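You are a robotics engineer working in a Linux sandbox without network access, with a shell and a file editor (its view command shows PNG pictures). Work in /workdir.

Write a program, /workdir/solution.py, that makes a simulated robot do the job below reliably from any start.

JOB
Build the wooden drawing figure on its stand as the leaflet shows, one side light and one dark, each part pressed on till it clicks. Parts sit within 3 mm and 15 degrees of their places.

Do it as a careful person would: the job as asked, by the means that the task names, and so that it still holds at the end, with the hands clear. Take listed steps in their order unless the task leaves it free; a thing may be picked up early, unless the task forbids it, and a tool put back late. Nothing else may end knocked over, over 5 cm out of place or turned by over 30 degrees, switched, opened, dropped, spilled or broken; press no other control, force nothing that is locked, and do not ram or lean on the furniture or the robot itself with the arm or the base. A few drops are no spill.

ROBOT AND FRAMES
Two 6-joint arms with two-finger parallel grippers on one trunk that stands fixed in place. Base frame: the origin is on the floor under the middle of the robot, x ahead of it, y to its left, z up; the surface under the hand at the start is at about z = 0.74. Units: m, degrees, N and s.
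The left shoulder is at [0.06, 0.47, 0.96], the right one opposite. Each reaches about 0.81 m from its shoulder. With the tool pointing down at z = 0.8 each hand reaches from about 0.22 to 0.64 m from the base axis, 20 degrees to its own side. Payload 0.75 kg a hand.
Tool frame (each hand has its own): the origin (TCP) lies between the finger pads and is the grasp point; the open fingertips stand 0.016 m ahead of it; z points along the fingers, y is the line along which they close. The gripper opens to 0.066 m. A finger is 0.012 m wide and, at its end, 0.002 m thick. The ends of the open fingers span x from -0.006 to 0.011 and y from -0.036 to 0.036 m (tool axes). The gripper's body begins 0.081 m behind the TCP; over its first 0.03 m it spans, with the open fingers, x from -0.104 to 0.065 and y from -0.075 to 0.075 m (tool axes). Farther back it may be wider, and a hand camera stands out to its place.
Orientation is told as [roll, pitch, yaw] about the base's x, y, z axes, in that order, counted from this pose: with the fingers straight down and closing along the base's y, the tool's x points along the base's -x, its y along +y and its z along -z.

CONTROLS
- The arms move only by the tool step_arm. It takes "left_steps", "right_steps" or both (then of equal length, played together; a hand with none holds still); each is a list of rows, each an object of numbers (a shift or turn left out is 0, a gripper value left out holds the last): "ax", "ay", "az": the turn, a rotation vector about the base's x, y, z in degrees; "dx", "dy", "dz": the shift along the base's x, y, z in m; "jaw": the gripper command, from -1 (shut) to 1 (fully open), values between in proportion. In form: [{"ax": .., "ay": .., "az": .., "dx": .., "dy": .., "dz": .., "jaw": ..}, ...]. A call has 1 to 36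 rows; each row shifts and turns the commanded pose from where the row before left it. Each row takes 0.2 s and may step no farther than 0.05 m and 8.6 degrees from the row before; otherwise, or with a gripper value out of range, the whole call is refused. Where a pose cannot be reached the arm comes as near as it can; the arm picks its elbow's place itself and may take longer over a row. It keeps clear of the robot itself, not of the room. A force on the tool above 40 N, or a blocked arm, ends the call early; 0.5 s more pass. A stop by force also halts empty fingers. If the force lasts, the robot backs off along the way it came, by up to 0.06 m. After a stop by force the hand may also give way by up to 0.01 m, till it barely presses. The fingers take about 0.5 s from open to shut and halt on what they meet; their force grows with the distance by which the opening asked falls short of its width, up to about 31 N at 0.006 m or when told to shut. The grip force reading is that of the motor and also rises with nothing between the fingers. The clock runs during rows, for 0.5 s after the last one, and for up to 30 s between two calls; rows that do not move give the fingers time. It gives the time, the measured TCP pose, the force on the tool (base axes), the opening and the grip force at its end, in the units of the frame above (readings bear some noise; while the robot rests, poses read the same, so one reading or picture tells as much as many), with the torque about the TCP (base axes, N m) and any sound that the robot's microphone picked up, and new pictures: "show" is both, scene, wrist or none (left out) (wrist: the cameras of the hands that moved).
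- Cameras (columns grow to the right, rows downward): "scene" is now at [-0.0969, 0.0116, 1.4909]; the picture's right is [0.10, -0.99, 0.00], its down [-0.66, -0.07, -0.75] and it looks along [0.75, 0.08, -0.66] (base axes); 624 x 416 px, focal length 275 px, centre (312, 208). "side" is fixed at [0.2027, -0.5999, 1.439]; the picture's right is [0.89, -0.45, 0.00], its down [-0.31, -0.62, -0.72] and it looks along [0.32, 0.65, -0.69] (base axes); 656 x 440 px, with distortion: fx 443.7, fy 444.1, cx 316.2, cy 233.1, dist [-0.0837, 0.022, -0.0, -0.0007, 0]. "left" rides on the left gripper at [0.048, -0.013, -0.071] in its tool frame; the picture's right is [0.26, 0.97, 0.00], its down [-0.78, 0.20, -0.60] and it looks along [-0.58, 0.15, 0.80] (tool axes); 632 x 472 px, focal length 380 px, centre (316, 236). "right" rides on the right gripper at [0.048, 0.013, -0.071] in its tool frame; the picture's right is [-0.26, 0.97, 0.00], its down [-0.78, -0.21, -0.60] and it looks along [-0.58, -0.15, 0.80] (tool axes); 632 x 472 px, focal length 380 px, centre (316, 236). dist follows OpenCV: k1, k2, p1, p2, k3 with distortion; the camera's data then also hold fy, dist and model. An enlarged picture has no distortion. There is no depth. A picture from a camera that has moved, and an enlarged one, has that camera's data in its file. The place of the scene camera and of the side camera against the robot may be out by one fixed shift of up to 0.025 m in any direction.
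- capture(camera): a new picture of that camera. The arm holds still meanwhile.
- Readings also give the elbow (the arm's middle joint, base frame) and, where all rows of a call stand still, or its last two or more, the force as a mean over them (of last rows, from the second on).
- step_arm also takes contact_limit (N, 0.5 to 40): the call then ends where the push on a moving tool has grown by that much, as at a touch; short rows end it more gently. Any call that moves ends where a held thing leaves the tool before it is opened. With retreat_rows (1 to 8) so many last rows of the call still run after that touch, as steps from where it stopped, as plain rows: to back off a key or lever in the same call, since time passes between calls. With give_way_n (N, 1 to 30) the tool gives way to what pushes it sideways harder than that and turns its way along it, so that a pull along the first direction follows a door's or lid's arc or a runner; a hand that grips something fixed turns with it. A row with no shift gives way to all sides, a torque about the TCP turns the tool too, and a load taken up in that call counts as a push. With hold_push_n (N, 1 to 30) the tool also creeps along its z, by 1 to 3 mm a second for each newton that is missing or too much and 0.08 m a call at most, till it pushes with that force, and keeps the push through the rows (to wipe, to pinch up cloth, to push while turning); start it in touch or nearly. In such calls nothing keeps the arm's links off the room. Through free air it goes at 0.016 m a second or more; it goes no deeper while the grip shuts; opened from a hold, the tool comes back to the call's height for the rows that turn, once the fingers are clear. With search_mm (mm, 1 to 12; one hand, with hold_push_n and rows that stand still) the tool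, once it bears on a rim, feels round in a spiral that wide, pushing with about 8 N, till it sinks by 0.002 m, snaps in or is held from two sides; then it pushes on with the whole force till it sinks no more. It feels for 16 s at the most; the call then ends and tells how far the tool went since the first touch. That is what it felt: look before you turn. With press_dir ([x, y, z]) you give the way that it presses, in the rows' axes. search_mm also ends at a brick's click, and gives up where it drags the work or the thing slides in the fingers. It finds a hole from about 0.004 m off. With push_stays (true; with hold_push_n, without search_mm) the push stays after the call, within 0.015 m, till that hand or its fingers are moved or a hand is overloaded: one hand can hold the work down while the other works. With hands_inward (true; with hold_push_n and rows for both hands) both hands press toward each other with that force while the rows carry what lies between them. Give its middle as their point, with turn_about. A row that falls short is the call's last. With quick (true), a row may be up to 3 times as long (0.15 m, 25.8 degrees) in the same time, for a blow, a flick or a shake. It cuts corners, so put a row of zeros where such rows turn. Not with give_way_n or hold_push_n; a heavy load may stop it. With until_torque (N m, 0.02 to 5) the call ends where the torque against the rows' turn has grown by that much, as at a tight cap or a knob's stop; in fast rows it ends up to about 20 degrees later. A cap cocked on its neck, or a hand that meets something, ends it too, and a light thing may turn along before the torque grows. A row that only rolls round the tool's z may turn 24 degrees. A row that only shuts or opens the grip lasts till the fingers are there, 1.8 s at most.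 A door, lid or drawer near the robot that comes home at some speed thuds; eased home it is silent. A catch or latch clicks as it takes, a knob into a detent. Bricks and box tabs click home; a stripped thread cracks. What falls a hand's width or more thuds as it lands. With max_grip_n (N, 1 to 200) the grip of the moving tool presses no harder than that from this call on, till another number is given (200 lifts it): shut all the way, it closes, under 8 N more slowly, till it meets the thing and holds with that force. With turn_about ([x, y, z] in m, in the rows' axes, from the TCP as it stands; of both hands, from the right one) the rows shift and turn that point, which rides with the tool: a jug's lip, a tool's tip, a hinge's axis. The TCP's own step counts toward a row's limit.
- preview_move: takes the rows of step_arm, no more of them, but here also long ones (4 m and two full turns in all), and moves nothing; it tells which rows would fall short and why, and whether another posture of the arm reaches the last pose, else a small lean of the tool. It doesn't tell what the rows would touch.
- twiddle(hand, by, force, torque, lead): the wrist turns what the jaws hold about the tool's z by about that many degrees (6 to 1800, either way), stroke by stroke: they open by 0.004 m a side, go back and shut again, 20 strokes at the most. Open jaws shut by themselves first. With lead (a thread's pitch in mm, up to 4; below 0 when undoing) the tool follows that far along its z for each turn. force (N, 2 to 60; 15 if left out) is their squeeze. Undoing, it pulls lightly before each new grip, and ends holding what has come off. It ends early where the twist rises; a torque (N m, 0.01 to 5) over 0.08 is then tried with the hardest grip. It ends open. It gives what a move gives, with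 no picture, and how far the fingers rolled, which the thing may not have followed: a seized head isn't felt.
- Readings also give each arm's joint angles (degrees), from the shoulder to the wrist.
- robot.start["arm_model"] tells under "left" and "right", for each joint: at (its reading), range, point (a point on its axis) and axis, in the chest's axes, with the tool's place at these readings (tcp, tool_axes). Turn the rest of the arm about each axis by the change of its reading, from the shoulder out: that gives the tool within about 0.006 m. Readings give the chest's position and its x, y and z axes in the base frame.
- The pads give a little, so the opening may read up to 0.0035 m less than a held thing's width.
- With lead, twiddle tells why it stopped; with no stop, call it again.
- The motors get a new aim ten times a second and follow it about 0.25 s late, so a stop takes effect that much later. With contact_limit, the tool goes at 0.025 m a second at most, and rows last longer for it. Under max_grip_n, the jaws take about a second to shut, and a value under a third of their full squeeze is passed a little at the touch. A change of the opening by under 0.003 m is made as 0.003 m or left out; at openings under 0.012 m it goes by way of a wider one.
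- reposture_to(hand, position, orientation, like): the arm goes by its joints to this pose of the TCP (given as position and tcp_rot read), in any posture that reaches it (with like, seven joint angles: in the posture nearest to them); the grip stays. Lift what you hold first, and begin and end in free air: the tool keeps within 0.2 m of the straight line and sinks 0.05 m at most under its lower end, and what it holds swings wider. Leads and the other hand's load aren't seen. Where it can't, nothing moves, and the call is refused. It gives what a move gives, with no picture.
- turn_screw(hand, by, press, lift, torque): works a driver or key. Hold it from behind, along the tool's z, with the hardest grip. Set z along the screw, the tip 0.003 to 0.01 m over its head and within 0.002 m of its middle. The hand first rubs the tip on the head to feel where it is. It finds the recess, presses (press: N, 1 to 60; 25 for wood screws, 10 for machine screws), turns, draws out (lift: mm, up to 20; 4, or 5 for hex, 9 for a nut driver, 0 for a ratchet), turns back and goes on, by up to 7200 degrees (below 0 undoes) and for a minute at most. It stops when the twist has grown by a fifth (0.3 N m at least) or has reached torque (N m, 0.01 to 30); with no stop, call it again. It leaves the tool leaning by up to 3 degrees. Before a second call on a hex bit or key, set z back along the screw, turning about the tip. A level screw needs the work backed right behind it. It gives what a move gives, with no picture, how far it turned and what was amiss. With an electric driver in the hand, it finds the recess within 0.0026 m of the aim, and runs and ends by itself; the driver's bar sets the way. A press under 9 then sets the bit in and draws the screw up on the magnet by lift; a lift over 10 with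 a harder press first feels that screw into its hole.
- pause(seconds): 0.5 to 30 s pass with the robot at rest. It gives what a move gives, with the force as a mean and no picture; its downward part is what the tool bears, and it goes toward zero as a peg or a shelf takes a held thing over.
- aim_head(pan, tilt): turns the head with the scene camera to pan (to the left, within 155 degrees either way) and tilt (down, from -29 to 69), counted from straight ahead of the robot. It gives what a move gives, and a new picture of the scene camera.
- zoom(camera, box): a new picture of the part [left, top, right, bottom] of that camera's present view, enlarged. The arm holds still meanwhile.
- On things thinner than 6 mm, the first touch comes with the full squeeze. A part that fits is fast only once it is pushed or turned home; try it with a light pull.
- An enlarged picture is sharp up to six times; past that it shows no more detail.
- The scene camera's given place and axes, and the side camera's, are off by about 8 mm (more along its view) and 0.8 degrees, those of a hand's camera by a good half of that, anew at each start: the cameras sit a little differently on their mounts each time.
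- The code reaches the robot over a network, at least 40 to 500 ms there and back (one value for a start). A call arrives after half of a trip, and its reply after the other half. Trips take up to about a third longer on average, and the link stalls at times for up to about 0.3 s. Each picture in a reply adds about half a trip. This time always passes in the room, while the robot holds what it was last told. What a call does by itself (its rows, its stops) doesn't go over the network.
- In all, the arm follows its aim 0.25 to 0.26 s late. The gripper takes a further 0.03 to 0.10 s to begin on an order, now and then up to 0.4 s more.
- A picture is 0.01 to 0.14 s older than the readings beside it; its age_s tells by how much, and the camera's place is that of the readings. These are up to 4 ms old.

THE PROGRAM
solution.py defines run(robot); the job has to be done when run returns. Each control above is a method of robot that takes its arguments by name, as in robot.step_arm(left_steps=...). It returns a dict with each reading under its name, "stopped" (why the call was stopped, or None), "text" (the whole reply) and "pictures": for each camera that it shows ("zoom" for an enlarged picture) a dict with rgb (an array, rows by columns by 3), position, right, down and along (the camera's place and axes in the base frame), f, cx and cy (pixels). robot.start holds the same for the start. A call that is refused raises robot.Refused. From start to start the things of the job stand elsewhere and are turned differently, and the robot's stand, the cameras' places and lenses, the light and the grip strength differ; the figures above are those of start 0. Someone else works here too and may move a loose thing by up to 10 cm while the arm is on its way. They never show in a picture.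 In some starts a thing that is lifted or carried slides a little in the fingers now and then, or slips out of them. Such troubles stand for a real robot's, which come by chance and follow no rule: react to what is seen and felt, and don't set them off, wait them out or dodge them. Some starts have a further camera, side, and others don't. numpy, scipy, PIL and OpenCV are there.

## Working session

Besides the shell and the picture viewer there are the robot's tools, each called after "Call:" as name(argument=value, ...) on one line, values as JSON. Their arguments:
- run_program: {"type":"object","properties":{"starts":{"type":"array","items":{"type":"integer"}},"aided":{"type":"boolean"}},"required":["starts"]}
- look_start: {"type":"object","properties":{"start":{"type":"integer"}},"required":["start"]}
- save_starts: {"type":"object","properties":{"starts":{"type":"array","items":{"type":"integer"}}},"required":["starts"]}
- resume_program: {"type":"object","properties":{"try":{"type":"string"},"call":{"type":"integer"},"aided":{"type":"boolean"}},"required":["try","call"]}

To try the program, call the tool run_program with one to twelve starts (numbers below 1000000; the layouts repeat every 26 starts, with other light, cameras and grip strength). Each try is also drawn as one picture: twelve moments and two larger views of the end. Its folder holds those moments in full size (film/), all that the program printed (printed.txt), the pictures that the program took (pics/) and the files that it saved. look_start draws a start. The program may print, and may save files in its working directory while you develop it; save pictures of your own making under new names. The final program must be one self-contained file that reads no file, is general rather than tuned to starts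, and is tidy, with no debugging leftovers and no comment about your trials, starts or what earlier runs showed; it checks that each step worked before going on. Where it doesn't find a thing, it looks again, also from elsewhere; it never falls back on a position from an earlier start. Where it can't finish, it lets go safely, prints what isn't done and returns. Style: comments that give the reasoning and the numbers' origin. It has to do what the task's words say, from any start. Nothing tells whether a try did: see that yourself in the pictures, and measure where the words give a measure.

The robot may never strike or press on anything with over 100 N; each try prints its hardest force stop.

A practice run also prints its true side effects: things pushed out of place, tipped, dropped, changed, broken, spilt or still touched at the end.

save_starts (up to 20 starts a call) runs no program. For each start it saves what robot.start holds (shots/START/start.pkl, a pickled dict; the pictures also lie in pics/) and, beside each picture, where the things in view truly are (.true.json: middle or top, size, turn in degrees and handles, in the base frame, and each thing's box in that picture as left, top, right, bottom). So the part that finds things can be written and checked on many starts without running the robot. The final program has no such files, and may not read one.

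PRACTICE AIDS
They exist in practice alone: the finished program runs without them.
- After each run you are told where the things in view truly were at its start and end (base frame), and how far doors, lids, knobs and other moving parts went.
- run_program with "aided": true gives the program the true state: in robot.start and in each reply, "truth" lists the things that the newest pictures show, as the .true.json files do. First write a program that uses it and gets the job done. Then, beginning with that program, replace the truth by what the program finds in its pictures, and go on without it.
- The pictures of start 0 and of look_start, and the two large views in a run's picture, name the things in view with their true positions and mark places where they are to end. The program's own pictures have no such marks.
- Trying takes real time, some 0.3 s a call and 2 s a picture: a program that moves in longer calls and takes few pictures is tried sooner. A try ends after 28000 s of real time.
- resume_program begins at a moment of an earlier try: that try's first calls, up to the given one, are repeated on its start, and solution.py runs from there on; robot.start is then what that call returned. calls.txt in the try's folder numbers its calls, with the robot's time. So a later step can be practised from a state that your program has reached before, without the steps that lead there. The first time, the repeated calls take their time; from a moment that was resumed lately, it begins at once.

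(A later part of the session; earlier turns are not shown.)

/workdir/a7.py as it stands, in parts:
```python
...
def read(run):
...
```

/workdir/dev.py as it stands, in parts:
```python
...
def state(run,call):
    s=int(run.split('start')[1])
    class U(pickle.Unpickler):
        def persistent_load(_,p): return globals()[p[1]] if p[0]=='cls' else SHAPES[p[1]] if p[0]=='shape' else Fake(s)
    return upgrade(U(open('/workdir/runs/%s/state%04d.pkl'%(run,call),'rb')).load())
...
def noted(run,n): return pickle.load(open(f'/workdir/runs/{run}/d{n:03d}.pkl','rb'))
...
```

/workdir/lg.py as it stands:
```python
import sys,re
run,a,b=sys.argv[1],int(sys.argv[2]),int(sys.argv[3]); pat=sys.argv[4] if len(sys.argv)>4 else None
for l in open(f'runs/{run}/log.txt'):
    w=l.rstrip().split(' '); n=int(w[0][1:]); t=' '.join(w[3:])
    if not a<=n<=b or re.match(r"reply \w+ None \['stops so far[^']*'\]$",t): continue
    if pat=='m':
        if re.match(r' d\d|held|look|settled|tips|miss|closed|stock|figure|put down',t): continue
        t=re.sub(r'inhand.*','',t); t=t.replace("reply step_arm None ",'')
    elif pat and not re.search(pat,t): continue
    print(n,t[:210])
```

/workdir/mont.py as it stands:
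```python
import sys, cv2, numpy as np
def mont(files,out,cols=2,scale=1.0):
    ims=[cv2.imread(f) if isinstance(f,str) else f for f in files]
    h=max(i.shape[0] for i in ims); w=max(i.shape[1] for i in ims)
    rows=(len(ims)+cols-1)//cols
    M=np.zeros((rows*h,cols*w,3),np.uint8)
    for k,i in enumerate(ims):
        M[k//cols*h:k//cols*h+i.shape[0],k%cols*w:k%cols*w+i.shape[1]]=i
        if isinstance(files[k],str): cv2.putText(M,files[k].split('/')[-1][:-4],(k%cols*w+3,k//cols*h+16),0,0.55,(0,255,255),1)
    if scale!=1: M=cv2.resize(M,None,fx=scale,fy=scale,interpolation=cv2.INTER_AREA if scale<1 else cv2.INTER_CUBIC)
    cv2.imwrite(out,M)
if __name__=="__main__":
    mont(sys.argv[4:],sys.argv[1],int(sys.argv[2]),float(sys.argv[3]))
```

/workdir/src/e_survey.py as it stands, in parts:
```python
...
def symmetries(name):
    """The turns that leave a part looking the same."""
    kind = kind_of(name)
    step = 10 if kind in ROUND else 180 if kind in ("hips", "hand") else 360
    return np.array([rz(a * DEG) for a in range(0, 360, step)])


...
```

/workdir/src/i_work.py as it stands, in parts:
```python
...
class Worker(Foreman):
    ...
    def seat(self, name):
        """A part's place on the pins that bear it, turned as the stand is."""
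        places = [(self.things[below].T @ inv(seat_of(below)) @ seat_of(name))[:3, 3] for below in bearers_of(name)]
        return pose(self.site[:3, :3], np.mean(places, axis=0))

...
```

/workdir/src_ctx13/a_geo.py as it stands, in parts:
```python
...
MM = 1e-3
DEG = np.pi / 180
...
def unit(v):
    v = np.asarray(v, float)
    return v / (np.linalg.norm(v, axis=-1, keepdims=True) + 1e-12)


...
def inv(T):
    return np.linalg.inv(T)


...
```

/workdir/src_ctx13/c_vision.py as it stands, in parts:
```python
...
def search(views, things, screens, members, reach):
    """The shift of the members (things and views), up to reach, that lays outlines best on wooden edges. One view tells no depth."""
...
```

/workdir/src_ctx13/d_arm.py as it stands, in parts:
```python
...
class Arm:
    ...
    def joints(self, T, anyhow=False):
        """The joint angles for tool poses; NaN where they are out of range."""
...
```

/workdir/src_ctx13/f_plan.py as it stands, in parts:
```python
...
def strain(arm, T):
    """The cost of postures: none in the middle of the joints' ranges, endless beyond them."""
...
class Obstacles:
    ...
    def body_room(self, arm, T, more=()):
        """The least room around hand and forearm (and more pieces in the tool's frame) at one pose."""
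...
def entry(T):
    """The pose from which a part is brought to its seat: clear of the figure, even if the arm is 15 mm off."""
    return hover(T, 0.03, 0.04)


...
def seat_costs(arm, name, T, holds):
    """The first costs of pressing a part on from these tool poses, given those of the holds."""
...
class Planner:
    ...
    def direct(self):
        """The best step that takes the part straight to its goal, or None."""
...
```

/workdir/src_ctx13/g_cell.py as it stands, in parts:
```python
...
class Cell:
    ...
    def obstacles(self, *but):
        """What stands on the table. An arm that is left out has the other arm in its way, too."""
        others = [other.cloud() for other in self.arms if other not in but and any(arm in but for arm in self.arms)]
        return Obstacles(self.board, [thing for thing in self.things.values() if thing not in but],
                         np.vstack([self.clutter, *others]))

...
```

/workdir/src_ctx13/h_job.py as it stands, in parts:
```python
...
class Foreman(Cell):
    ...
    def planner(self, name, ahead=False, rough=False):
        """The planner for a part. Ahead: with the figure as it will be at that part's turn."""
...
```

```bash
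cd /workdir; python3 lg.py 044_start61 823 1100 'sight|roll|closed|push|STEP|BUILT|SETB|reply|dip|down|TRUTH|eased' | cut -c1-200 | sed -e 's/ off \[.*//'
```

```text
823 STEP light hand left 7.99 True False [0.0 0.0] True [9.6 2.8 0.1] [0.1 0.1 -10.0]
832 closed 5 13.10 12.32
833 closed 200 12.60 12.32
836 SETBACK the light hand sits too far askew in the fingers
843 put down 1 [-2.3 0.6 -0.6] [-7.4 6.4 3.6]
856 STEP light hand left 4.16 True False [0.0 0.0] True [9.6 -2.3 -1.6] [-1.6 0.5 -9.9]
865 closed 5 12.50 12.25
866 closed 200 11.80 12.25
877 roll 0.88 0.89 0.88 0.47 0.36 0.35
877 sight [-6.7 -47.5 32.1] [-2.5 1.0 4.2]
877    TRUTH wefist 465,-30,830 -89/0 ch 465,-30,972 -89/0 lifa 464,7,1066 75/0 liha 419,-4,1130 119/3 dafa 465,-67,1066 -105/0 daha 302,-53,746 36/98
885 roll 0.88 0.89 0.88 0.45 0.47 1.16
885 sight [-3.1 1.7 18.1] [0.9 1.4 2.5]
885    TRUTH wefist 465,-30,830 -89/0 ch 465,-30,972 -89/0 lifa 464,7,1066 75/0 liha 465,11,1116 116/2 dafa 465,-67,1066 -105/0 daha 302,-53,746 36/98
891 roll 0.91 0.90 0.91 0.47 0.27 -0.25
891 sight [-0.9 0.1 13.2] [1.2 2.1 0.8]
891    TRUTH wefist 465,-30,830 -89/0 ch 465,-30,972 -89/0 lifa 464,7,1066 75/0 liha 464,8,1111 116/3 dafa 465,-67,1066 -105/0 daha 302,-53,746 36/98
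892 dip [1.5 0.0 4.9] [-2.8 7.6 0.4]
892    TRUTH wefist 465,-30,830 -89/0 ch 465,-30,972 -89/0 lifa 465,7,1066 75/0 liha 465,6,1102 116/3 dafa 465,-67,1066 -105/0 daha 302,-53,746 36/98
893 down [0.1 -0.4 2.8] [6.3 -14.9 0.7]
893    TRUTH wefist 465,-30,830 -89/0 ch 465,-29,972 -89/0 lifa 464,8,1066 75/0 liha 464,7,1100 115/4 dafa 465,-66,1066 -105/0 daha 302,-53,746 36/98
896 roll 0.92 0.92 0.92 0.48 0.23 -0.11
896 sight [0.5 -0.7 2.4] [0.7 3.1 0.5]
896    TRUTH wefist 465,-30,830 -89/0 ch 465,-29,972 -89/0 lifa 464,8,1066 75/0 liha 464,7,1100 115/4 dafa 465,-66,1066 -105/0 daha 302,-53,746 36/98
898 push 3 [1.5 -0.2 1.1] [-4.8 10.4 4.9] 11.80
898    TRUTH wefist 465,-30,830 -89/0 ch 465,-29,972 -89/0 lifa 464,7,1066 75/0 liha 464,6,1099 115/5 dafa 465,-66,1066 -105/0 daha 302,-53,746 36/98
899 reply step_arm None ['heard: snap']
899 push 6 [1.6 0.1 -0.2] [-3.7 8.0 8.1] 11.80
899    TRUTH wefist 465,-30,830 -89/0 ch 465,-29,972 -89/0 lifa 464,7,1066 75/1 liha 464,6,1098 115/5 dafa 465,-66,1066 -105/0 daha 302,-53,746 36/98
900 eased [1.6 0.1 -0.2] [-0.1 2.4 2.6]
900    TRUTH wefist 465,-30,830 -89/0 ch 465,-30,972 -89/0 lifa 464,7,1066 75/1 liha 464,6,1098 115/4 dafa 465,-66,1066 -105/0 daha 302,-53,746 36/98
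903 roll 0.91 0.90 0.91 0.46 0.21 -0.04
903 sight [0.5 0.0 -0.1] [0.8 2.5 23.6]
903    TRUTH wefist 465,-30,830 -89/0 ch 465,-30,972 -89/0 lifa 464,7,1066 75/1 liha 464,6,1098 116/4 dafa 465,-66,1066 -105/0 daha 302,-53,746 36/98
905 eased [-3.1 3.3 -3.0] [-1.1 4.5 1.2]
905    TRUTH wefist 469,-25,830 -95/0 ch 468,-25,973 -96/1 lifa 470,12,1066 53/1 liha 470,11,1098 93/1 dafa 463,-62,1066 -111/1 daha 302,-53,746 36/98
911 roll 0.90 0.88 0.89 0.23 0.48 -0.21
911 sight [0.5 -0.5 0.4] [-0.2 -0.1 5.5]
911    TRUTH wefist 469,-25,830 -95/0 ch 468,-25,973 -96/1 lifa 470,12,1066 52/1 liha 470,11,1098 92/1 dafa 463,-62,1066 -111/1 daha 302,-53,746 36/98
915 BUILT light hand 0 [-0.0 0.0 5.5]
915    TRUTH wefist 469,-26,830 -95/0 ch 469,-26,972 -96/0 lifa 473,11,1066 52/0 liha 473,11,1098 92/0 dafa 465,-62,1066 -111/0 daha 302,-53,746 36/98
915 STEP dark hand right 4.21 True False [0.0 0.0] True [9.7 1.9 -1.6] [-1.6 -0.3 -9.9]
927 closed 5 16.30 12.25
928 closed 200 12.60 12.25
939 roll 0.88 0.51 0.91 0.42 0.91 -14.11
939 sight [14.5 -39.9 36.0] [0.7 -0.5 -16.6]
939    TRUTH wefist 469,-26,830 -95/0 ch 469,-26,972 -96/0 lifa 473,11,1066 52/0 liha 473,11,1098 92/0 dafa 465,-62,1066 -111/0 daha 423,-61,1133 48/2
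945 roll 0.93 0.92 0.91 0.47 0.49 0.00
945 sight [1.8 -2.8 13.1] [-2.2 0.1 -0.7]
945    TRUTH wefist 469,-26,830 -95/0 ch 469,-26,972 -96/0 lifa 473,11,1066 52/0 liha 473,11,1098 92/0 dafa 465,-62,1066 -111/0 daha 463,-63,1111 65/3
950 roll 0.92 0.91 0.91 0.46 0.50 0.22
950 sight [0.7 0.5 11.6] [-0.4 -0.5 0.3]
950    TRUTH wefist 469,-26,830 -95/0 ch 469,-26,972 -96/0 lifa 473,11,1066 52/0 liha 473,11,1098 92/0 dafa 465,-62,1066 -111/0 daha 466,-63,1109 66/1
951 dip [0.2 0.7 3.8] [-4.3 -6.8 -0.6]
951    TRUTH wefist 469,-26,830 -95/0 ch 469,-26,973 -96/0 lifa 473,11,1066 52/0 liha 473,11,1098 93/0 dafa 466,-62,1066 -111/0 daha 467,-63,1102 67/1
952 down [0.0 0.7 1.3] [-0.5 -1.2 5.3]
952    TRUTH wefist 469,-26,830 -95/0 ch 470,-26,973 -96/0 lifa 473,11,1066 52/0 liha 474,11,1098 93/0 dafa 466,-62,1066 -111/1 daha 467,-62,1099 68/1
955 roll 0.91 0.91 0.40 0.91 0.34 9.59
955 sight [-0.2 0.7 1.4] [-0.7 0.4 19.8]
955    TRUTH wefist 469,-26,830 -95/0 ch 469,-26,972 -96/0 lifa 473,11,1066 52/0 liha 473,11,1098 92/0 dafa 465,-63,1066 -111/0 daha 465,-63,1099 86/2
961 roll 0.92 0.91 0.92 0.55 0.54 -0.01
961 sight [0.5 2.3 16.5] [-0.5 -0.2 0.4]
961    TRUTH wefist 469,-26,830 -95/0 ch 469,-26,972 -96/0 lifa 473,11,1066 52/0 liha 473,11,1098 92/0 dafa 465,-62,1066 -111/0 daha 468,-64,1114 66/1
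969 roll 0.92 0.89 0.92 0.55 0.53 -0.11
969 sight [0.1 0.8 11.4] [-0.6 -1.0 0.4]
969    TRUTH wefist 469,-26,830 -95/0 ch 469,-26,972 -96/0 lifa 473,11,1066 52/0 liha 473,11,1098 92/0 dafa 465,-62,1066 -111/0 daha 467,-63,1109 66/2
973 dip [-0.7 0.1 6.2] [-6.0 -10.9 1.3]
973    TRUTH wefist 469,-26,830 -95/0 ch 469,-25,972 -96/0 lifa 473,11,1066 52/0 liha 473,11,1098 93/0 dafa 466,-62,1066 -111/1 daha 468,-61,1103 66/3
974 down [-0.6 -0.1 2.2] [-0.4 1.7 5.7]
974    TRUTH wefist 469,-26,830 -95/0 ch 469,-25,973 -96/0 lifa 473,12,1066 52/0 liha 473,12,1098 93/0 dafa 466,-62,1066 -111/1 daha 468,-61,1099 65/6
977 roll 0.93 0.92 0.92 0.50 0.51 -0.29
977 sight [-0.3 -0.1 2.0] [-3.9 -3.2 -1.4]
977    TRUTH wefist 469,-26,830 -95/0 ch 469,-25,972 -96/0 lifa 473,12,1066 52/0 liha 473,12,1098 93/0 dafa 466,-62,1066 -111/1 daha 468,-61,1099 65/6
980 push 3 [-0.3 0.5 2.4] [-3.6 -6.2 6.6] 11.80
980    TRUTH wefist 469,-26,830 -95/0 ch 470,-26,972 -95/0 lifa 473,11,1066 53/0 liha 473,11,1098 93/0 dafa 467,-62,1066 -111/1 daha 467,-61,1099 67/1
981 reply step_arm None ['heard: snap']
981 push 6 [-0.3 0.6 1.0] [-2.4 -4.7 10.5] 11.80
981    TRUTH wefist 470,-26,830 -95/0 ch 470,-26,972 -95/0 lifa 473,11,1066 53/0 liha 473,11,1098 93/0 dafa 467,-62,1066 -111/1 daha 467,-61,1098 66/1
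982 eased [0.1 0.7 0.8] [-1.8 -4.7 2.9]
982    TRUTH wefist 470,-26,830 -95/0 ch 470,-26,973 -95/0 lifa 474,11,1066 53/0 liha 474,11,1098 93/0 dafa 467,-62,1066 -111/1 daha 468,-62,1098 66/1
985 roll 0.92 0.92 0.92 0.47 0.49 0.02
985 sight [-0.2 0.2 0.5] [-0.1 -0.6 -18.2]
985    TRUTH wefist 470,-26,830 -95/0 ch 470,-26,973 -95/0 lifa 474,11,1066 53/0 liha 474,11,1098 93/0 dafa 467,-62,1066 -111/1 daha 468,-62,1098 67/1
987 eased [2.5 0.5 2.4] [1.0 -0.1 3.6]
987    TRUTH wefist 471,-28,831 -91/1 ch 469,-28,973 -92/1 lifa 468,9,1066 56/1 liha 468,9,1098 97/1 dafa 466,-65,1066 -95/1 daha 465,-65,1098 82/1
990 roll 0.91 0.91 0.91 0.49 0.43 -0.01
990 sight [-0.1 -0.2 0.4] [0.4 -0.2 -5.2]
990    TRUTH wefist 471,-28,831 -91/1 ch 469,-28,973 -92/1 lifa 468,9,1066 56/1 liha 468,9,1098 97/1 dafa 466,-65,1066 -95/1 daha 465,-65,1098 82/1
994 BUILT dark hand 0 [-0.0 0.0 -5.2]
994    TRUTH wefist 472,-28,830 -91/0 ch 472,-28,972 -92/0 lifa 473,9,1066 56/0 liha 473,9,1098 97/0 dafa 471,-65,1066 -95/0 daha 471,-65,1098 82/0
```

```bash
cd /workdir && cat src/f_plan.py
```

```text
# ---------------------------------------------------------------------------
# Choosing grips and ways
# ---------------------------------------------------------------------------

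# Where each kind can be held: a point between the pads (mm); the bearings about its axis from which the
# hand may come (0: from +y, closing across x); how poor a hold that is for pressing it on; by how many
# degrees the fingers may close askew; how far their tips reach past the point (mm); whether they
# close along its axis instead; and by how many degrees the hand may lean from square to that axis, over the pin.
LEANS = (-53, -46, -40, -28, -15, 0, 10, 20, 28, 34, 40, 46, 53, 60, 75, 90)
Hold = collections.namedtuple("Hold", "point bearings cost play overlap endwise leans", defaults=(13, 9, False, LEANS))
# Wood slips on the pads at about 17 degrees. An oval that is held across its width flips unless it is met squarely.
TOUCHY = 4.5
HOLDS = {
    # A foot is pressed on with a short grip, which keeps the tips above its sole.
    "foot": [Hold((0, -10, 8.5), (90, 270), np.inf, 5), Hold((0, -12, 8.5), (0, 180), np.inf),
             Hold((0, -12, 8.5), (0, 180), 0, overlap=4.5), Hold((0, -14, 7), (90, 270), np.inf, endwise=True)],
    "shin": [Hold((0, 0, 30), (0,), 0), Hold((0, 0, 42), (0,), 1), Hold((0, 0, 20), (0,), 0.5)],
    "thigh": [Hold((0, 0, 32), (0,), 0), Hold((0, 0, 46), (0,), 1), Hold((0, 0, 22), (0,), 0.5)],
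    "upper arm": [Hold((0, 0, 26), (0,), 0), Hold((0, 0, 36), (0,), 0.7)],
    "forearm": [Hold((0, 0, 21), (0,), 0), Hold((0, 0, 28), (0,), 0.7)],
    # Held across its width, a hand rolls out of the fingers. So it is taken by two of its ball's twelve
    # facets, with the fingers' edge halfway between the ball's girth and the palm.
    "hand": [Hold((0, 0, 22), (90,), 0), *(Hold((0, 0, z), (15, -15), 0, overlap=5, leans=leans) for z, leans in
                                           ((1.5, (-40, -28, -15, 0, 10)), (0, (20, 28)), (-2.5, (34, 40))))],
    "head": [Hold((0, 0, 29), (0,), 0)],
    "hips": [Hold((0, 0, 9), (0,), 0, TOUCHY, 13), Hold((0, 0, 13), (90,), 0),
             Hold((-13, 0, 16), (0,), np.inf, endwise=True), Hold((13, 0, 16), (0,), np.inf, endwise=True)],
    # The chest's flanks taper by 14 degrees, which leaves little friction for pressing.
    "chest": [Hold((0, 0, 28), (0, 180), 10, TOUCHY, 13), Hold((0, 0, 22), (0, 180), 10.5, TOUCHY),
              Hold((0, 0, 50), (90, 270), 1), *(Hold(ball, (), np.inf, overlap=6) for ball in ((0, 0, 7), (-39, 0, 52), (39, 0, 52)))],
    "stand": [Hold((0, 0, 120), range(0, 360, 15), 0, 5), Hold((0, 0, 140), range(0, 360, 15), 1, 5)],
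}
# The ways in which the fingers may meet a part askew: the share of its lean that they ignore, and a yaw (degrees).
TWISTS = [(0, 0), (0.5, 0), (1, 0), (0, 4), (0, -4), (1, 12), (1, -12)]
# The fingers come down this much wider than the part.
CLEARANCE = 13 * MM
# The middle of what the fingertips hold, in the tool's frame.
PINCH = shift(PADS * MM, 0, 8 * MM)

# What one more carry costs, against the costs of grips and postures; and the cost of what leads nowhere.
CARRY, HOPELESS = 6, 45

Grips = collections.namedtuple("Grips", "poses widths overlaps costs plays rough firm")
# One carry: the part's pose before and after it, the tool's pose on the part, the part's width there,
# and how the fingers meet it (one of the twists).
Step = collections.namedtuple("Step", "cost arm start goal grip width twist firm rough final")


@functools.cache
def skin(name, spacing):
    """Points all over a thing's surface."""
    out = []
    for piece in SHAPES[name]:
        axes = [np.linspace(low, high, int((high - low) / spacing) + 2) for low, high in zip(piece.points.min(0), piece.points.max(0))]
        grid = np.stack(np.meshgrid(*axes), -1).reshape(-1, 3)
        heights = grid @ piece.planes[:, :3].T + piece.planes[:, 3]
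        shell = np.abs(heights.max(1)) < 0.6 * spacing
        out.append((grid - piece.planes[heights.argmax(1), :3] * heights.max(1, keepdims=True))[shell])
    return np.vstack(out)


def flanks(points):
    """How far to either side (+y, -y) the fingers have to be open for points in the tool's frame."""
    z, half, inner = np.array(FINGER)[[4, 2, 0]].T * MM
    x, y, along = points[(points[:, 2] < z[-1]) & (np.abs(points[:, 0] - PADS * MM) < np.interp(points[:, 2], z, half))].T
    return [(side * y - np.interp(along, z, inner)).max(initial=-STROKE) for side in (1, -1)]


def grip_on(name, at, lean, flip, overlap):
    """The tool's pose on a part, the part's width there and the overlap, or None if the hand doesn't fit.

    In the frame at, the fingers close along x and come from +y, leaning toward +z. Flip turns the hand over.
    """
    along = -np.array([0, np.cos(lean * DEG), np.sin(lean * DEG)])
    T = at @ frame(along, np.cross((-1 if flip else 1, 0, 0), along)) @ shift(-PADS * MM, 0, overlap - FINGER[0][0] * MM)
    local = apply(inv(T), skin(name, 2 * MM))
    left, right = flanks(local)
    if left + right < STROKE - 3 * MM and min(piece.outside(local[::5]).min() for piece in HAND_BODY) > 10 * MM:
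        return T @ shift(0, (left - right) / 2, 0), left + right, overlap
    return None


@functools.cache
def grips_on(name):
    """The grips that hold a part squarely, with their costs for pressing it on."""
    out = []
    for hold in HOLDS[kind_of(name)]:
        for bearing, lean, flip in itertools.product(hold.bearings, hold.leans, (False, True)):
            at = shift(*np.multiply(hold.point, MM)) @ rz(bearing * DEG)
            if hold.endwise:
                at = at @ rx((90 - LYING.get(kind_of(name), 90)) * DEG) @ ry(np.pi / 2)
            # A hand that leans little leaves the joint in view; unflipped, its own camera sees the joint too.
            pressing = hold.cost + ((lean - 20) / 30) ** 2 + 0.5 * flip if lean > -20 else np.inf
            if name == "stand":
                # The hand's camera has to see the stand's base.
                pressing = hold.cost + ((lean - 70) / 30) ** 2 if lean > (70 if flip else 20) else np.inf
            if (hold.overlap >= 5 and name != "stand" or pressing < np.inf) and (grip := grip_on(name, at, lean, flip, hold.overlap * MM)):
                out.append((*grip, pressing, hold.play, 0, hold.play != TOUCHY))
    return out


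def slant(name, T, width):
    """The steepest slope (an angle) down which a squeeze could drive a part: out of the fingers, or round."""
    points = apply(inv(T @ PINCH), skin(name, 1.2 * MM))
    points = points[np.hypot(points[:, 0], points[:, 2]) < 0.03]
    moves = [(np.eye(4), 1), (shift(0, 0, 3 * MM), 3 * MM), (shift(3 * MM), 3 * MM), (shift(-3 * MM), 3 * MM)]
    moves += [(way(turned * DEG), 10 * DEG * width * 0.7) for way in (rx, rz) for turned in (10, -10)]
    widths = [sum(flanks(apply(PINCH @ move, points))) for move, _ in moves]
    return np.arctan(max((widths[0] - other) / (2 * way) for other, (_, way) in zip(widths, moves)))


def rough_grips(thing):
    """Grips from all around on a part as it lies. They only serve to fetch it from where no good one reaches.

    They cost the more, the more on the slant the pads meet the part and the farther from its middle.
    """
    out, kind = [], kind_of(thing.name)
    for point, overlap in {(hold.point, hold.overlap) for hold in HOLDS[kind] if not hold.endwise}:
        at = apply(thing.T, np.multiply(point, MM))
        for yaw, way in itertools.product(range(0, 360, 10), ((28, False), (40, False), (46, True))):
            if grip := grip_on(thing.name, inv(thing.T) @ shift(*at) @ rz(yaw * DEG) @ rx(np.pi / 2), *way, overlap * MM):
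                slope = slant(thing.name, *grip[:2])
                firm = slope < 10 * DEG and (kind not in OVAL or grip[1] < 1.6 * MM * np.max(PROFILES[kind], 0)[1])
                cost = 4 + (slope / (8 * DEG)) ** 2 + (np.linalg.norm(at - thing.centre) / 0.02) ** 2 + 8 * (kind == "hand" and not firm)
                out += [(*grip, np.inf, 0, cost, firm)] * int(cost < 30)
    return out


def twist_on(thing, share, yaw):
    """The turn (base axes) of one of the twists."""
    leaning = lean(thing)
    return rz(yaw * DEG) @ turn(leaning * share * (np.linalg.norm(leaning) < 30 * DEG and kind_of(thing.name) not in ROUND))


def twisted(T, twists):
    """Tool poses turned about their fingertips."""
    T = T @ PINCH
    T[..., :3, :3] = twists[..., :3, :3] @ T[..., :3, :3]
    return T @ inv(PINCH)


def opening_for(widths, twists):
    return np.minimum(widths + CLEARANCE + 20 * MM * np.abs(twists[..., 0, 1]), STROKE)


BODY_POINTS = np.vstack([piece.points for piece in HAND_BODY])


def on_robot(arm, T):
    """Whether the hand is where the robot won't let it go: at its own base or by the arm's column."""
    points = np.vstack([BODY_POINTS[::2] * (1, 0, 1), np.multiply([(0, -25, 16), (0, 25, 16), (0, -75, -85), (0, 75, -85)], MM)])
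    x, y, z = np.moveaxis(points @ np.swapaxes(T[..., :3, :3], -1, -2) + (T[..., None, :3, 3] - arm.shoulder), -1, 0)
    meets = ((x < 0.14) & (z < -0.118) | (x < 0.172) & (z < -0.18) | (np.hypot(x, y) < np.where(z < -0.07, 0.18, 0.13))).any(-1)
    for barred in arm.barred:
        meets |= (np.linalg.norm(T[..., :3, 3] - barred[:3, 3], axis=-1) < 0.03) & alike(T, barred, 18)
    return meets


def strain(arm, T):
    """The cost of postures: none in the middle of the joints' ranges, endless beyond them."""
    q = arm.joints(T)
    spare = np.minimum(q - RANGES[:, 0], RANGES[:, 1] - q)
    # The tool lies up to 6 degrees from where it is read; the straighter the wrist, the more the rolls turn for that.
    spare[..., 3::2] = (spare[..., 3::2] + 7 * DEG) * np.sin(q[..., 4:5]) - 7 * DEG
    cost = 3 * (np.clip(1 - spare / (np.array([10, 10, 30, 15, 20, 15]) * DEG), 0, 1) ** 2).sum(-1)
    cost = np.where((spare < 0).any(-1), np.nan, cost)
    fair = ~np.isnan(cost)
    fair[fair] = ~on_robot(arm, T[fair])
    return np.where(fair, cost, np.inf)


def lowest(T, points):
    return (T[..., 2, :3] @ points.T).min(-1) + T[..., 2, 3]


class Obstacles:
    """What an arm has to keep clear of, as clouds of points, and the table."""

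    def __init__(self, board, things, clutter):
        self.board, self.things = board, list(things)
        pins = apply(board.T, [(u * MM, v * MM, z * MM) for u, v in BOARD_PINS for z in (2, 5, 8)])
        self.fine = np.vstack([pins] + [apply(thing.T, skin(thing.name, 3 * MM)) for thing in self.things])
        self.coarse = np.vstack([pins, clutter] + [apply(thing.T, skin(thing.name, 8 * MM)) for thing in self.things])

    def tips(self, T, opening):
        """How far the fingertips are above the floor, with the board counted 3 mm wider."""
        corners = np.zeros(np.shape(opening) + (4, 3)) + [((PADS + x) * MM, 0, FINGER[0][0] * MM) for x in (-5.5, 5.5) * 2]
        corners[..., 1] = np.multiply.outer(np.add(opening, 2 * MM) / 2, (1, 1, -1, -1))
        corners = corners @ np.swapaxes(T[..., :3, :3], -1, -2) + T[..., None, :3, 3]
        return (corners[..., 2] - self.board.raised(corners) - np.where(self.board.inside(corners) > -3 * MM, FLOOR, TABLE)).min(-1)

    def backed_off(self, T, opening):
        """Poses drawn back along the fingers till the tips clear the floor, and by how much."""
        back = np.clip((0.5 * MM - self.tips(T, opening)) / np.maximum(-T[..., 2, 2], 0.05), 0, None)
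        T = T.copy()
        T[..., :3, 3] -= T[..., :3, 2] * back[..., None]
        return T, back

    def finger_room(self, T, opening):
        near = self.fine[np.abs(self.fine - T[:3, 3]).max(1) < 0.1]
        local = apply(inv(T), np.vstack([near, T[:3, 3] + 1]))
        return min(piece.outside(local).min() for piece in fingers(round(opening, 3)))

    def body_room(self, arm, T, more=()):
        """The least room around hand and forearm (and more pieces in the tool's frame) at one pose."""
        local = apply(inv(T), self.coarse)
        local = np.vstack([local[np.abs(local + (0.02, 0, 0.09)).max(1) < 0.2], np.ones(3)])
        pieces = [*HAND_BODY, *more]
        room = min(piece.outside(local).min() for piece in pieces)
        room = min(room, min(lowest(T, piece.points) for piece in pieces) - FLOOR)
        elbow, wrist, _ = arm.links(arm.joints(T, anyhow=True))
        high = self.coarse[self.coarse[:, 2] > min(wrist[2], elbow[2]) - 0.08] - wrist
        share = np.clip(high @ (elbow - wrist) / FORE ** 2, 0, 1)
        return min(room, np.linalg.norm(high - share[:, None] * (elbow - wrist), axis=1).min(initial=1) - 0.04)

    def crowding(self, arm, poses, opening, least=6 * MM):
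        """The cost of how near the hand comes to things along these poses.

        Fingertips are placed to a millimetre or two and may brush a loose part. The hand's body may be
        6 mm from where it is thought to be.
        """
        body = min(self.body_room(arm, T) for T in poses)
        if body < least:
            return np.inf
        finger = min(self.finger_room(T, opening) for T in poses)
        if finger < -2 * MM:
            return np.inf
        return (max(0, 4 * MM - finger) / (2 * MM)) ** 2 + (max(0, 20 * MM - body) / (7 * MM)) ** 2

    def reaching(self, arm, T, opening):
        """The cost of the room on the way in to a grip."""
        return self.crowding(arm, [T, T @ shift(0, 0, -0.02), hover(T, 0.04), lookout(T)], opening)

    def free_spots(self, thing, keep_off, count=3):
        """That many spots on either side where a part has most room on a flat floor, away from some points; with their costs."""
        x, y = np.meshgrid(np.arange(0.30, 0.54, 0.015), np.arange(-0.40, 0.41, 0.015))
        spots = np.column_stack([x.ravel(), y.ravel(), np.zeros(x.size)])
        spots[:, 2] = self.board.floor(spots)
        size = np.linalg.norm(thing.points - thing.middle, axis=1).max()
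        room = KDTree(self.coarse[self.coarse[:, 2] < FLOOR + 0.1, :2]).query(spots[:, :2])[0]
        room = np.minimum(room, np.abs(self.board.inside(spots)) + 0.01) - size
        costs = (np.where(room > 3 * MM, (1 - ramp(room, 0, 0.035)) ** 2 * 3, np.inf)
                 + ((spots[:, 0] - 0.41) / 0.1) ** 2 + ((np.abs(spots[:, 1]) - 0.2) / 0.12) ** 2
                 + 20 * ramp(KDTree(np.array(keep_off)[:, :2]).query(spots[:, :2])[0] - size, 0.15, 0.06))
        chosen = []
        for side in [1, -1] * count:
            best = np.where(side * spots[:, 1] > 0, costs, np.inf).argmin()
            if np.isfinite(costs[best]):
                chosen.append((spots[best], costs[best]))
            costs = np.where(np.linalg.norm(spots - spots[best], axis=1) < 0.05, np.inf, costs)
        return chosen

    def vantage(self, arm, point, ways, costs):
        """The hand's pose that shows a point best, with the camera at the end of one of these ways from it."""
        # The point is to show above the picture's middle, clear of the fingers.
        T = np.array([[frame(-way, np.cross(way, (0.6, 0.8, 0.01)), point + way) @ rz(roll * DEG) @ rx(-0.25)
                       for roll in range(0, 360, 15)] for way in ways]) @ inv(arm.camera)
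        far = np.abs(arm.joints(T, anyhow=True) - arm.q) @ (0.3, 0.3, 0.3, 0.2, 0.2, 0.2)
        around = self.coarse[np.linalg.norm(self.coarse - point, axis=1) > 0.03] - point

        def extra(index):
            way = ways[index[0]]
            aside = np.linalg.norm(around - np.clip(around @ way / (way @ way), 0, 1)[:, None] * way, axis=1).min()
            room = self.body_room(arm, T[index], fingers(STROKE))
            if room < 0.025 or on_robot(arm, shift(-0.03, 0, -0.03) @ T[index]):
                return np.inf
            return 10 * ramp(aside, 0.025, 0.005) + 5 * ramp(room, 0.06, 0.025)
        index = cheapest(strain(arm, T) + far + (costs + RANDOM.uniform(0, 0.5, len(ways)))[:, None], extra, 120)[1]
        return T[index] if index else None

    def route(self, arm, goal, wanted):
        """Joint angles that lead from the arm's posture to the goal's with the room wanted; None if none do."""
        more = list(fingers(round(arm.opening, 3)))
        if arm.load:
            held = apply(arm.grip, arm.load.points) / MM
            more.append(Piece(held[ConvexHull(held).vertices], ""))
        ends = [arm.q, goal]
        poses = arm.tool(np.array(ends))
        rooms, spots, cornered = np.array([self.body_room(arm, T, more) for T in poses]), poses[:, :3, 3], on_robot(arm, poses)

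        def clear(a, b):
            count = int(np.abs(b - a) @ (0.5, 0.5, 0.4, 0.2, 0.25, 0.12) / 0.02) + 2
            for T in arm.tool(np.linspace(a, b, count))[np.argsort(np.abs(np.arange(count) % 4 - 2), kind="stable")]:
                # Near its ends, the way needs only the room that these have.
                far = np.linalg.norm(T[:3, 3] - spots, axis=1)
                need = min(wanted, *(rooms - 2 * MM + 0.15 * np.maximum(0, far - 0.06)))
                if self.body_room(arm, T, more) < need or on_robot(arm, T) and not (cornered & (far < 0.05)).any():
                    return False
            return True

        stops = [shift(0, 0, up) @ arm.tool(q) @ shift(0, 0, -back) for q in ends for up, back in ((0.06, 0), (0.04, 0.07), (0.14, 0.04))]
        stops += [shift(x, y * arm.side, z) @ rz(-arm.side * a) @ ry(b)
                  for x, y, z, a, b in RANDOM.uniform((0.22, 0.1, 0.9, -0.3, 2.0), (0.5, 0.45, 1.2, 1.5, 3.1), (14, 5))]
        nodes = np.array(ends + [q for q in arm.joints(np.array(stops)) if not np.isnan(q).any()])
        lengths = np.linalg.norm((nodes[:, None] - nodes) * (0.5, 0.5, 0.4, 0.15, 0.2, 0.08), axis=2) + 0.03
        checked = set()
        while True:
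            before = dijkstra(lengths, indices=0, return_predecessors=True)[1]
            if before[1] < 0:
                return None
            chain = [1]
            while chain[0]:
                chain.insert(0, before[chain[0]])
            for a, b in zip(chain, chain[1:]):
                if (a, b) not in checked and not clear(nodes[a], nodes[b]):
                    lengths[a, b] = lengths[b, a] = 0
                    break
                checked.add((a, b))
            else:
                return list(nodes[chain[1:]])


def lookout(T, back=0.075):
    """A pose short of T from which the camera has T's spot in view and the fingers don't hide it."""
    return T @ shift(0.15 * back, 0, -back)


def hover(T, up=0.03, back=0.0):
    return shift(0, 0, up) @ T @ shift(0, 0, -back)


def entry(T):
    """The pose from which a part is brought to its seat: clear of the figure, even if the arm is 15 mm off."""
    return hover(T, 0.03, 0.04)


def table_poses(arm, name, places, grips, obstacles, twists=np.eye(4)):
    """The tool's poses for each place and grip, their costs, and the openings on the way there."""
    T = twisted(places[..., None, :, :] @ grips.poses, twists)
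    opening = opening_for(grips.widths, twists) + np.zeros(T.shape[:-2])
    down = -T[..., 2, 2]
    T, back = obstacles.backed_off(T, opening)
    # How far the tips still reach past the part's middle. Along a slim part, a leaning fingertip's corner counts, too.
    corner = 2 * MM if kind_of(name) in ("foot", "head") else 5 * MM
    overlap = grips.overlaps - back + corner * np.minimum(np.abs(T[..., 2, 0]) / np.maximum(down, 0.05), 1)
    cost = np.full(back.shape, np.inf)
    fair = (overlap > 1.5 * MM) & (down > 0.05) & (lowest(T, BODY_POINTS) > FLOOR + 6 * MM)
    skew = np.arcsin(np.clip(T[fair][:, 2, 1], -1, 1))
    cost[fair] = (strain(arm, T[fair]) + np.minimum(strain(arm, lookout(T[fair])), 20) + (skew / (12 * DEG)) ** 2
                  + (np.clip(5.5 * MM - overlap[fair], 0, None) / (1.2 * MM)) ** 2)
    return T, cost, opening


def cheapest(guesses, extra, limit=60):
    """Goes through options by their first costs, adding the extra cost of each, till none can be cheaper.

    Gives the best total and its index.
    """
    best = np.inf, None
    for flat in np.argsort(guesses, axis=None)[:limit]:
        index = np.unravel_index(flat, guesses.shape)
        if guesses[index] >= best[0] - 0.2:
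            break
        total = guesses[index] + extra(index)
        if total < best[0]:
            best = total, index
    return best


def seat_costs(arm, name, T, holds):
    """The first costs of pressing a part on from these tool poses, given those of the holds."""
    cost = holds + np.where(lowest(T, BODY_POINTS) < FLOOR + 6 * MM, np.inf, 0)
    fair = np.isfinite(cost)
    cost[fair] += strain(arm, T[fair]) + strain(arm, entry(T[fair]))
    if name != "stand":
        # From its own side of the figure, a hand leaves the joint in view of the head and of the other
        # hand. From the other side it would have to reach past the rod.
        side = ("light" in name) - ("dark" in name) or arm.side
        across = side * unit(T[..., :2, 2])[..., 1]
        weight = 3 if kind_of(name) in LIMBS else 1
        cost += np.where(across > 0.3, np.inf, weight * (1.5 * (1 + across) + 2 * (side != arm.side)))
    return cost


def best_seat(arm, T, costs, width, obstacles, room):
    """The least cost of pressing a part on from one of these tool poses, with that much room, and its index."""
    opening = min(width + 5 * MM, STROKE)
    return cheapest(costs, lambda index: 2 * obstacles.crowding(arm, [T[index], entry(T[index])], opening, room), 12)


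class Planner:
    """Plans how one part gets to one of its goals: at once, or by way of a spot where it is taken anew.

    The obstacles are those of now, and later those that there will be when it is taken anew.
    """

    def __init__(self, arms, thing, goals, obstacles, spent, later, rough):
        self.arms, self.thing, self.obstacles, self.later, self.spent = arms, thing, obstacles, later, spent
        self.name, self.turns = thing.name, symmetries(thing.name)
        # Of the poses that look alike, the one with y uppermost comes first, as it does among the rests.
        starts = max(thing.T @ self.turns, key=lambda T: T[2, 1]) @ self.turns
        self.grips = Grips(*map(np.array, zip(*grips_on(self.name), *(rough_grips(Thing(self.name, starts[0])) if rough else []))))
        twists = [twist for twist in TWISTS if twist[0] == 0 or twist[1] or kind_of(self.name) not in ROUND]
        self.twists, self.starts = np.repeat(twists, len(starts), 0), np.tile(starts, (len(twists), 1, 1))
        turns = np.repeat([twist_on(thing, *twist) for twist in twists], len(starts), 0)
        closing = (self.starts[:, None] @ self.grips.poses)[..., :3, 1]
        askew = np.arccos(np.clip(np.einsum("jki,jil,jkl->jk", closing, turns[:, :3, :3], closing), -1, 1)) / DEG
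        awkward = np.where(askew < self.grips.plays + 0.01, askew / 3 + 0.3 * self.twists.any(1)[:, None], np.inf) + self.grips.rough
        awkward[1:, self.grips.rough > 0] = np.inf
        self.goals = (goals[:, None] @ self.turns).reshape(-1, 4, 4)
        self.takes, self.seats = {}, {}
        for arm in arms:
            T, cost, opening = table_poses(arm, self.name, self.starts, self.grips, obstacles, turns[:, None])
            cost = cost + awkward
            for side, failed in spent[self.name]:
                # Grips like one that has failed cost more.
                cost = cost + 4 * (side == arm.name) * ramp(np.einsum("...ij,ij", T[..., :3, :3], failed[:3, :3]), 2.5, 3)
            self.takes[arm] = T, cost, opening
            T = self.goals[:, None] @ self.grips.poses
            self.seats[arm] = T, seat_costs(arm, self.name, T, self.grips.costs)
        self.seat = functools.cache(self.seat)
        self.take = functools.cache(self.take)

    def seat(self, arm, k):
        """The cost of pressing the part on with this grip, and the goal for it."""
        T, cost = self.seats[arm]
        total, index = best_seat(arm, T[:, k], cost[:, k], self.grips.widths[k], self.later, 12 * MM)
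        return total, self.goals[index] if index else None

    def take(self, arm, j, k):
        T, _, opening = self.takes[arm]
        return self.obstacles.reaching(arm, T[j, k], opening[j, k])

    def step(self, cost, arm, j, k, goal, final):
        return Step(cost, arm, self.starts[j], goal, self.grips.poses[k], self.grips.widths[k], self.twists[j],
                    self.grips.firm[k], self.grips.rough[k] > 0, final)

    def sway(self, arm, starts, ends):
        """The cost of carrying the stand between tool poses for each grip.

        If it tilts on the way, it spins round its rod. In a stretched arm, its weight reads as a blow.
        """
        if self.name != "stand":
            return 0
        starts, ends = arm.joints(starts, anyhow=True), arm.joints(ends, anyhow=True)
        tilt = np.arccos(np.clip((arm.tool((starts + ends) / 2) @ inv(self.grips.poses))[..., 2, 2], -1, 1))
        return (tilt / (8 * DEG)) ** 2 + 8 * ramp(np.minimum(starts, ends)[..., 2], 70 * DEG, 40 * DEG) ** 2

    def direct(self):
        """The best step that takes the part straight to its goal, or None."""
        steps = []
        for arm in self.arms:
            T, cost, _ = self.takes[arm]
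            least = self.seats[arm][1].min(0)

            def extra(index):
                seat = self.seat(arm, index[1])[0]
                return seat if np.isinf(seat) else seat - least[index[1]] + self.take(arm, *index)
            total, index = cheapest(cost + least + self.sway(arm, T, self.seats[arm][0][0]), extra, 150)
            if index:
                steps.append(self.step(total, arm, *index, self.seat(arm, index[1])[1], True))
        return min(steps, key=lambda step: step.cost, default=None)

    def by_way_of(self, places, costs, doubt):
        """The best step that puts the part down at one of these places, or None.

        Its cost counts the carries after it. Those after the next count by the doubt, as nothing is known of the room for them.
        """
        places = places[:, None] @ (self.turns[:1] if kind_of(self.name) in ROUND else self.turns)
        there = {arm: table_poses(arm, self.name, places, self.grips, self.obstacles) for arm in self.arms}
        # Costs by place, arm, symmetry and grip; and by arm and grip, of going on from such a hold.
        touch = np.stack([there[arm][1] for arm in self.arms], 1) + self.grips.rough
        onward = np.array([[[self.seat(arm, k)[0] if usable else np.inf for k, usable in enumerate(row)]]
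                           for arm, row in zip(self.arms, np.isfinite(touch).any((0, 2)))])
        onward = onward + np.stack([self.sway(arm, there[arm][0], self.seats[arm][0][0]) + np.zeros_like(there[arm][1])
                                    for arm in self.arms], 1)
        for _ in range(2):
            worth = costs + (touch + onward).min((1, 2, 3))
            onward = np.minimum(onward, doubt * CARRY + (touch + worth[:, None, None, None]).min((0, 2))[:, None])
        ahead = touch + onward
        # A part may be moved just to get it out of the way, while its own seat is still blocked.
        least = np.minimum(ahead.min((1, 2, 3)), HOPELESS)

        @functools.cache
        def go_on(p):
            def extra(index):
                T, _, opening = there[self.arms[index[0]]]
                return self.later.reaching(self.arms[index[0]], T[p][index[1:]], opening[p][index[1:]])
            return min(cheapest(ahead[p], extra, 8)[0], HOPELESS) - least[p]

        # A rough hold may leave the part anyhow between the fingers, so it is only put down as it lay.
        upset = np.where((places[..., 2, :3] @ self.starts[0, 2, :3] < 0.8)[..., None] & (self.grips.rough > 0), np.inf, 0)
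        steps = []
        for arm in self.arms:
            cost, (put, put_cost, opening) = self.takes[arm][1], there[arm]
            usable = np.isfinite(put_cost).any((0, 1))
            # For each grip, the cost of the best way to take the part with it, and that way.
            first, best = np.full(cost.shape[1], np.inf), np.zeros(cost.shape[1], int)
            for flat in np.argsort(np.where(usable, cost, np.inf), axis=None)[:200]:
                j, k = np.unravel_index(flat, cost.shape)
                if usable[k] and np.isfinite(cost[j, k]) and np.isinf(first[k]):
                    first[k], best[k] = cost[j, k] + self.take(arm, j, k), j
            carry = first + put_cost + upset + self.sway(arm, self.takes[arm][0][best, np.arange(len(best))], put)
            total, index = cheapest(carry + (costs + least)[:, None, None],
                                    lambda index: go_on(index[0]) + self.obstacles.reaching(arm, put[index], opening[index]), 200)
            if index:
                p, j, k = index
                steps.append(self.step(total, arm, best[k], k, places[p, j], False))
        return min(steps, key=lambda step: step.cost, default=None)
```

```bash
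cd /workdir && export OMP_NUM_THREADS=1; grep -B4 "too far askew" runs/04[0-4]*/log.txt | grep -E "held|SETB" | cut -c1-200; cat > t43.py <<'E'
exec(open('dev.py').read())
import re
def log(*a): pass
for run in sys.argv[1:]:
    L=open(f'runs/{run}/log.txt').read().split('\n')
    for i,l in enumerate(L):
        if 'too far askew' in l:
            j=i
            while ' held ' not in L[j]: j-=1
            n=int(re.search(r' d(\d+)',L[j]).group(1)); k=j
            while ' STEP ' not in L[k]: k-=1
            print(run,L[k])
            call=int(L[k].split()[0][1:]); c=state(run,call)
            _,_,things,screens=noted(run,n); name,PT=things[0]; grip=inv(screens[0][1])@PT
            arm=c.arms['right' in L[k]]
            step=c.planner(name).direct(); c.things.pop(name)
            for lab,g in (('planned',inv(step.grip)),('actual',grip)):
                T=c.seat(name)@symmetries(name)@inv(g)
                print(lab,'costs',seat_costs(arm,name,T,0),'strain',strain(arm,T),strain(arm,entry(T)),'across',unit(T[...,:2,2])[...,1],'q',arm.joints(T,anyhow=True)/DEG, 'room',[c.obstacles().body_room(arm,t)/MM for t in T])
E
python3 t43.py 042_start61 040_start14 040_start19
```

```text
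runs/040_start14/log.txt-c872 2420s 302p held d373 liha:0.79 [-0.4 0.1 1.3] [4.8 -3.2 -1.5] 11.60 1
runs/040_start14/log.txt:c873 2423s 303p SETBACK the light hand sits too far askew in the fingers
runs/040_start19/log.txt-c881 2514s 345p held d362 liha:0.86 [-0.4 -0.2 0.7] [-3.3 0.6 -4.5] 11.70 1
runs/040_start19/log.txt:c882 2516s 346p SETBACK the light hand sits too far askew in the fingers
runs/042_start61/log.txt-c802 2135s 238p held d339 liha:0.81 [0.3 -0.1 0.4] [1.3 -2.2 -1.2] 11.80 1
runs/042_start61/log.txt:c803 2137s 238p SETBACK the light hand sits too far askew in the fingers
runs/043_start61/log.txt-c835 1979s 3p held d004 liha:0.87 [-0.8 0.4 1.9] [3.9 -3.2 1.6] 11.80 1
runs/043_start61/log.txt:c836 1982s 4p SETBACK the light hand sits too far askew in the fingers
runs/044_start61/log.txt-c835 19s 2p held d004 liha:0.80 [0.3 -0.2 0.6] [-0.7 -1.5 -3.5] 12.50 1
runs/044_start61/log.txt:c836 21s 3p SETBACK the light hand sits too far askew in the fingers
042_start61 c789 2106s 236p STEP light hand left 8.15 True False [0.0 0.0] True [9.2 2.7 2.7] [2.6 0.8 -9.6]
planned costs [inf  6.] strain [ inf 0.11] [ inf 0.12] across [-0.28  0.28] q [[  34.45   73.17   11.22  111.98  125.74  -72.07]
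 [  68.56   52.32   51.32 -106.54   88.99  104.39]] room [np.float64(40.42919355997846), np.float64(33.3515127507857)]
actual costs [inf inf] strain [ inf 0.26] [ inf 0.34] across [-0.31  0.31] q [[  34.22   72.6    11.22  109.28  125.15  -74.39]
 [  68.61   53.29   48.1  -103.98   89.25  100.93]] room [np.float64(41.822758488070306), np.float64(32.753351434048504)]
040_start14 c858 2389s 301p STEP light hand left 6.79 True False [0.0 0.0] True [9.7 2.2 -0.1] [-0.1 0.0 -10.0]
planned costs [inf 5.5] strain [inf  0.] [inf  0.] across [-0.22  0.22] q [[ 33.59  68.97  11.22  99.88 132.64 -75.97]
 [ 70.66  34.82  72.31 -91.42  83.66 107.02]] room [np.float64(54.70353623481303), np.float64(42.71040861660963)]
actual costs [inf inf] strain [inf  0.] [inf  0.] across [-0.3  0.3] q [[ 32.58  67.93  11.22  95.09 129.61 -79.97]
 [ 70.84  37.99  64.6  -86.4   87.66 100.52]] room [np.float64(60.466786346044714), np.float64(42.27564880473963)]
040_start19 c869 2483s 344p STEP light hand left 21.59 True False [1.0 0.0] True [9.5 1.8 2.5] [-2.5 -0.5 9.7]Traceback (most recent call last):
  File "/workdir/t43.py", line 13, in <module>
    call=int(L[k].split()[0][1:]); c=state(run,call)
                                     ~~~~~^^^^^^^^^^
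  File "<string>", line 30, in state
FileNotFoundError: [Errno 2] No such file or directory: '/workdir/runs/040_start19/state0869.pkl'
```

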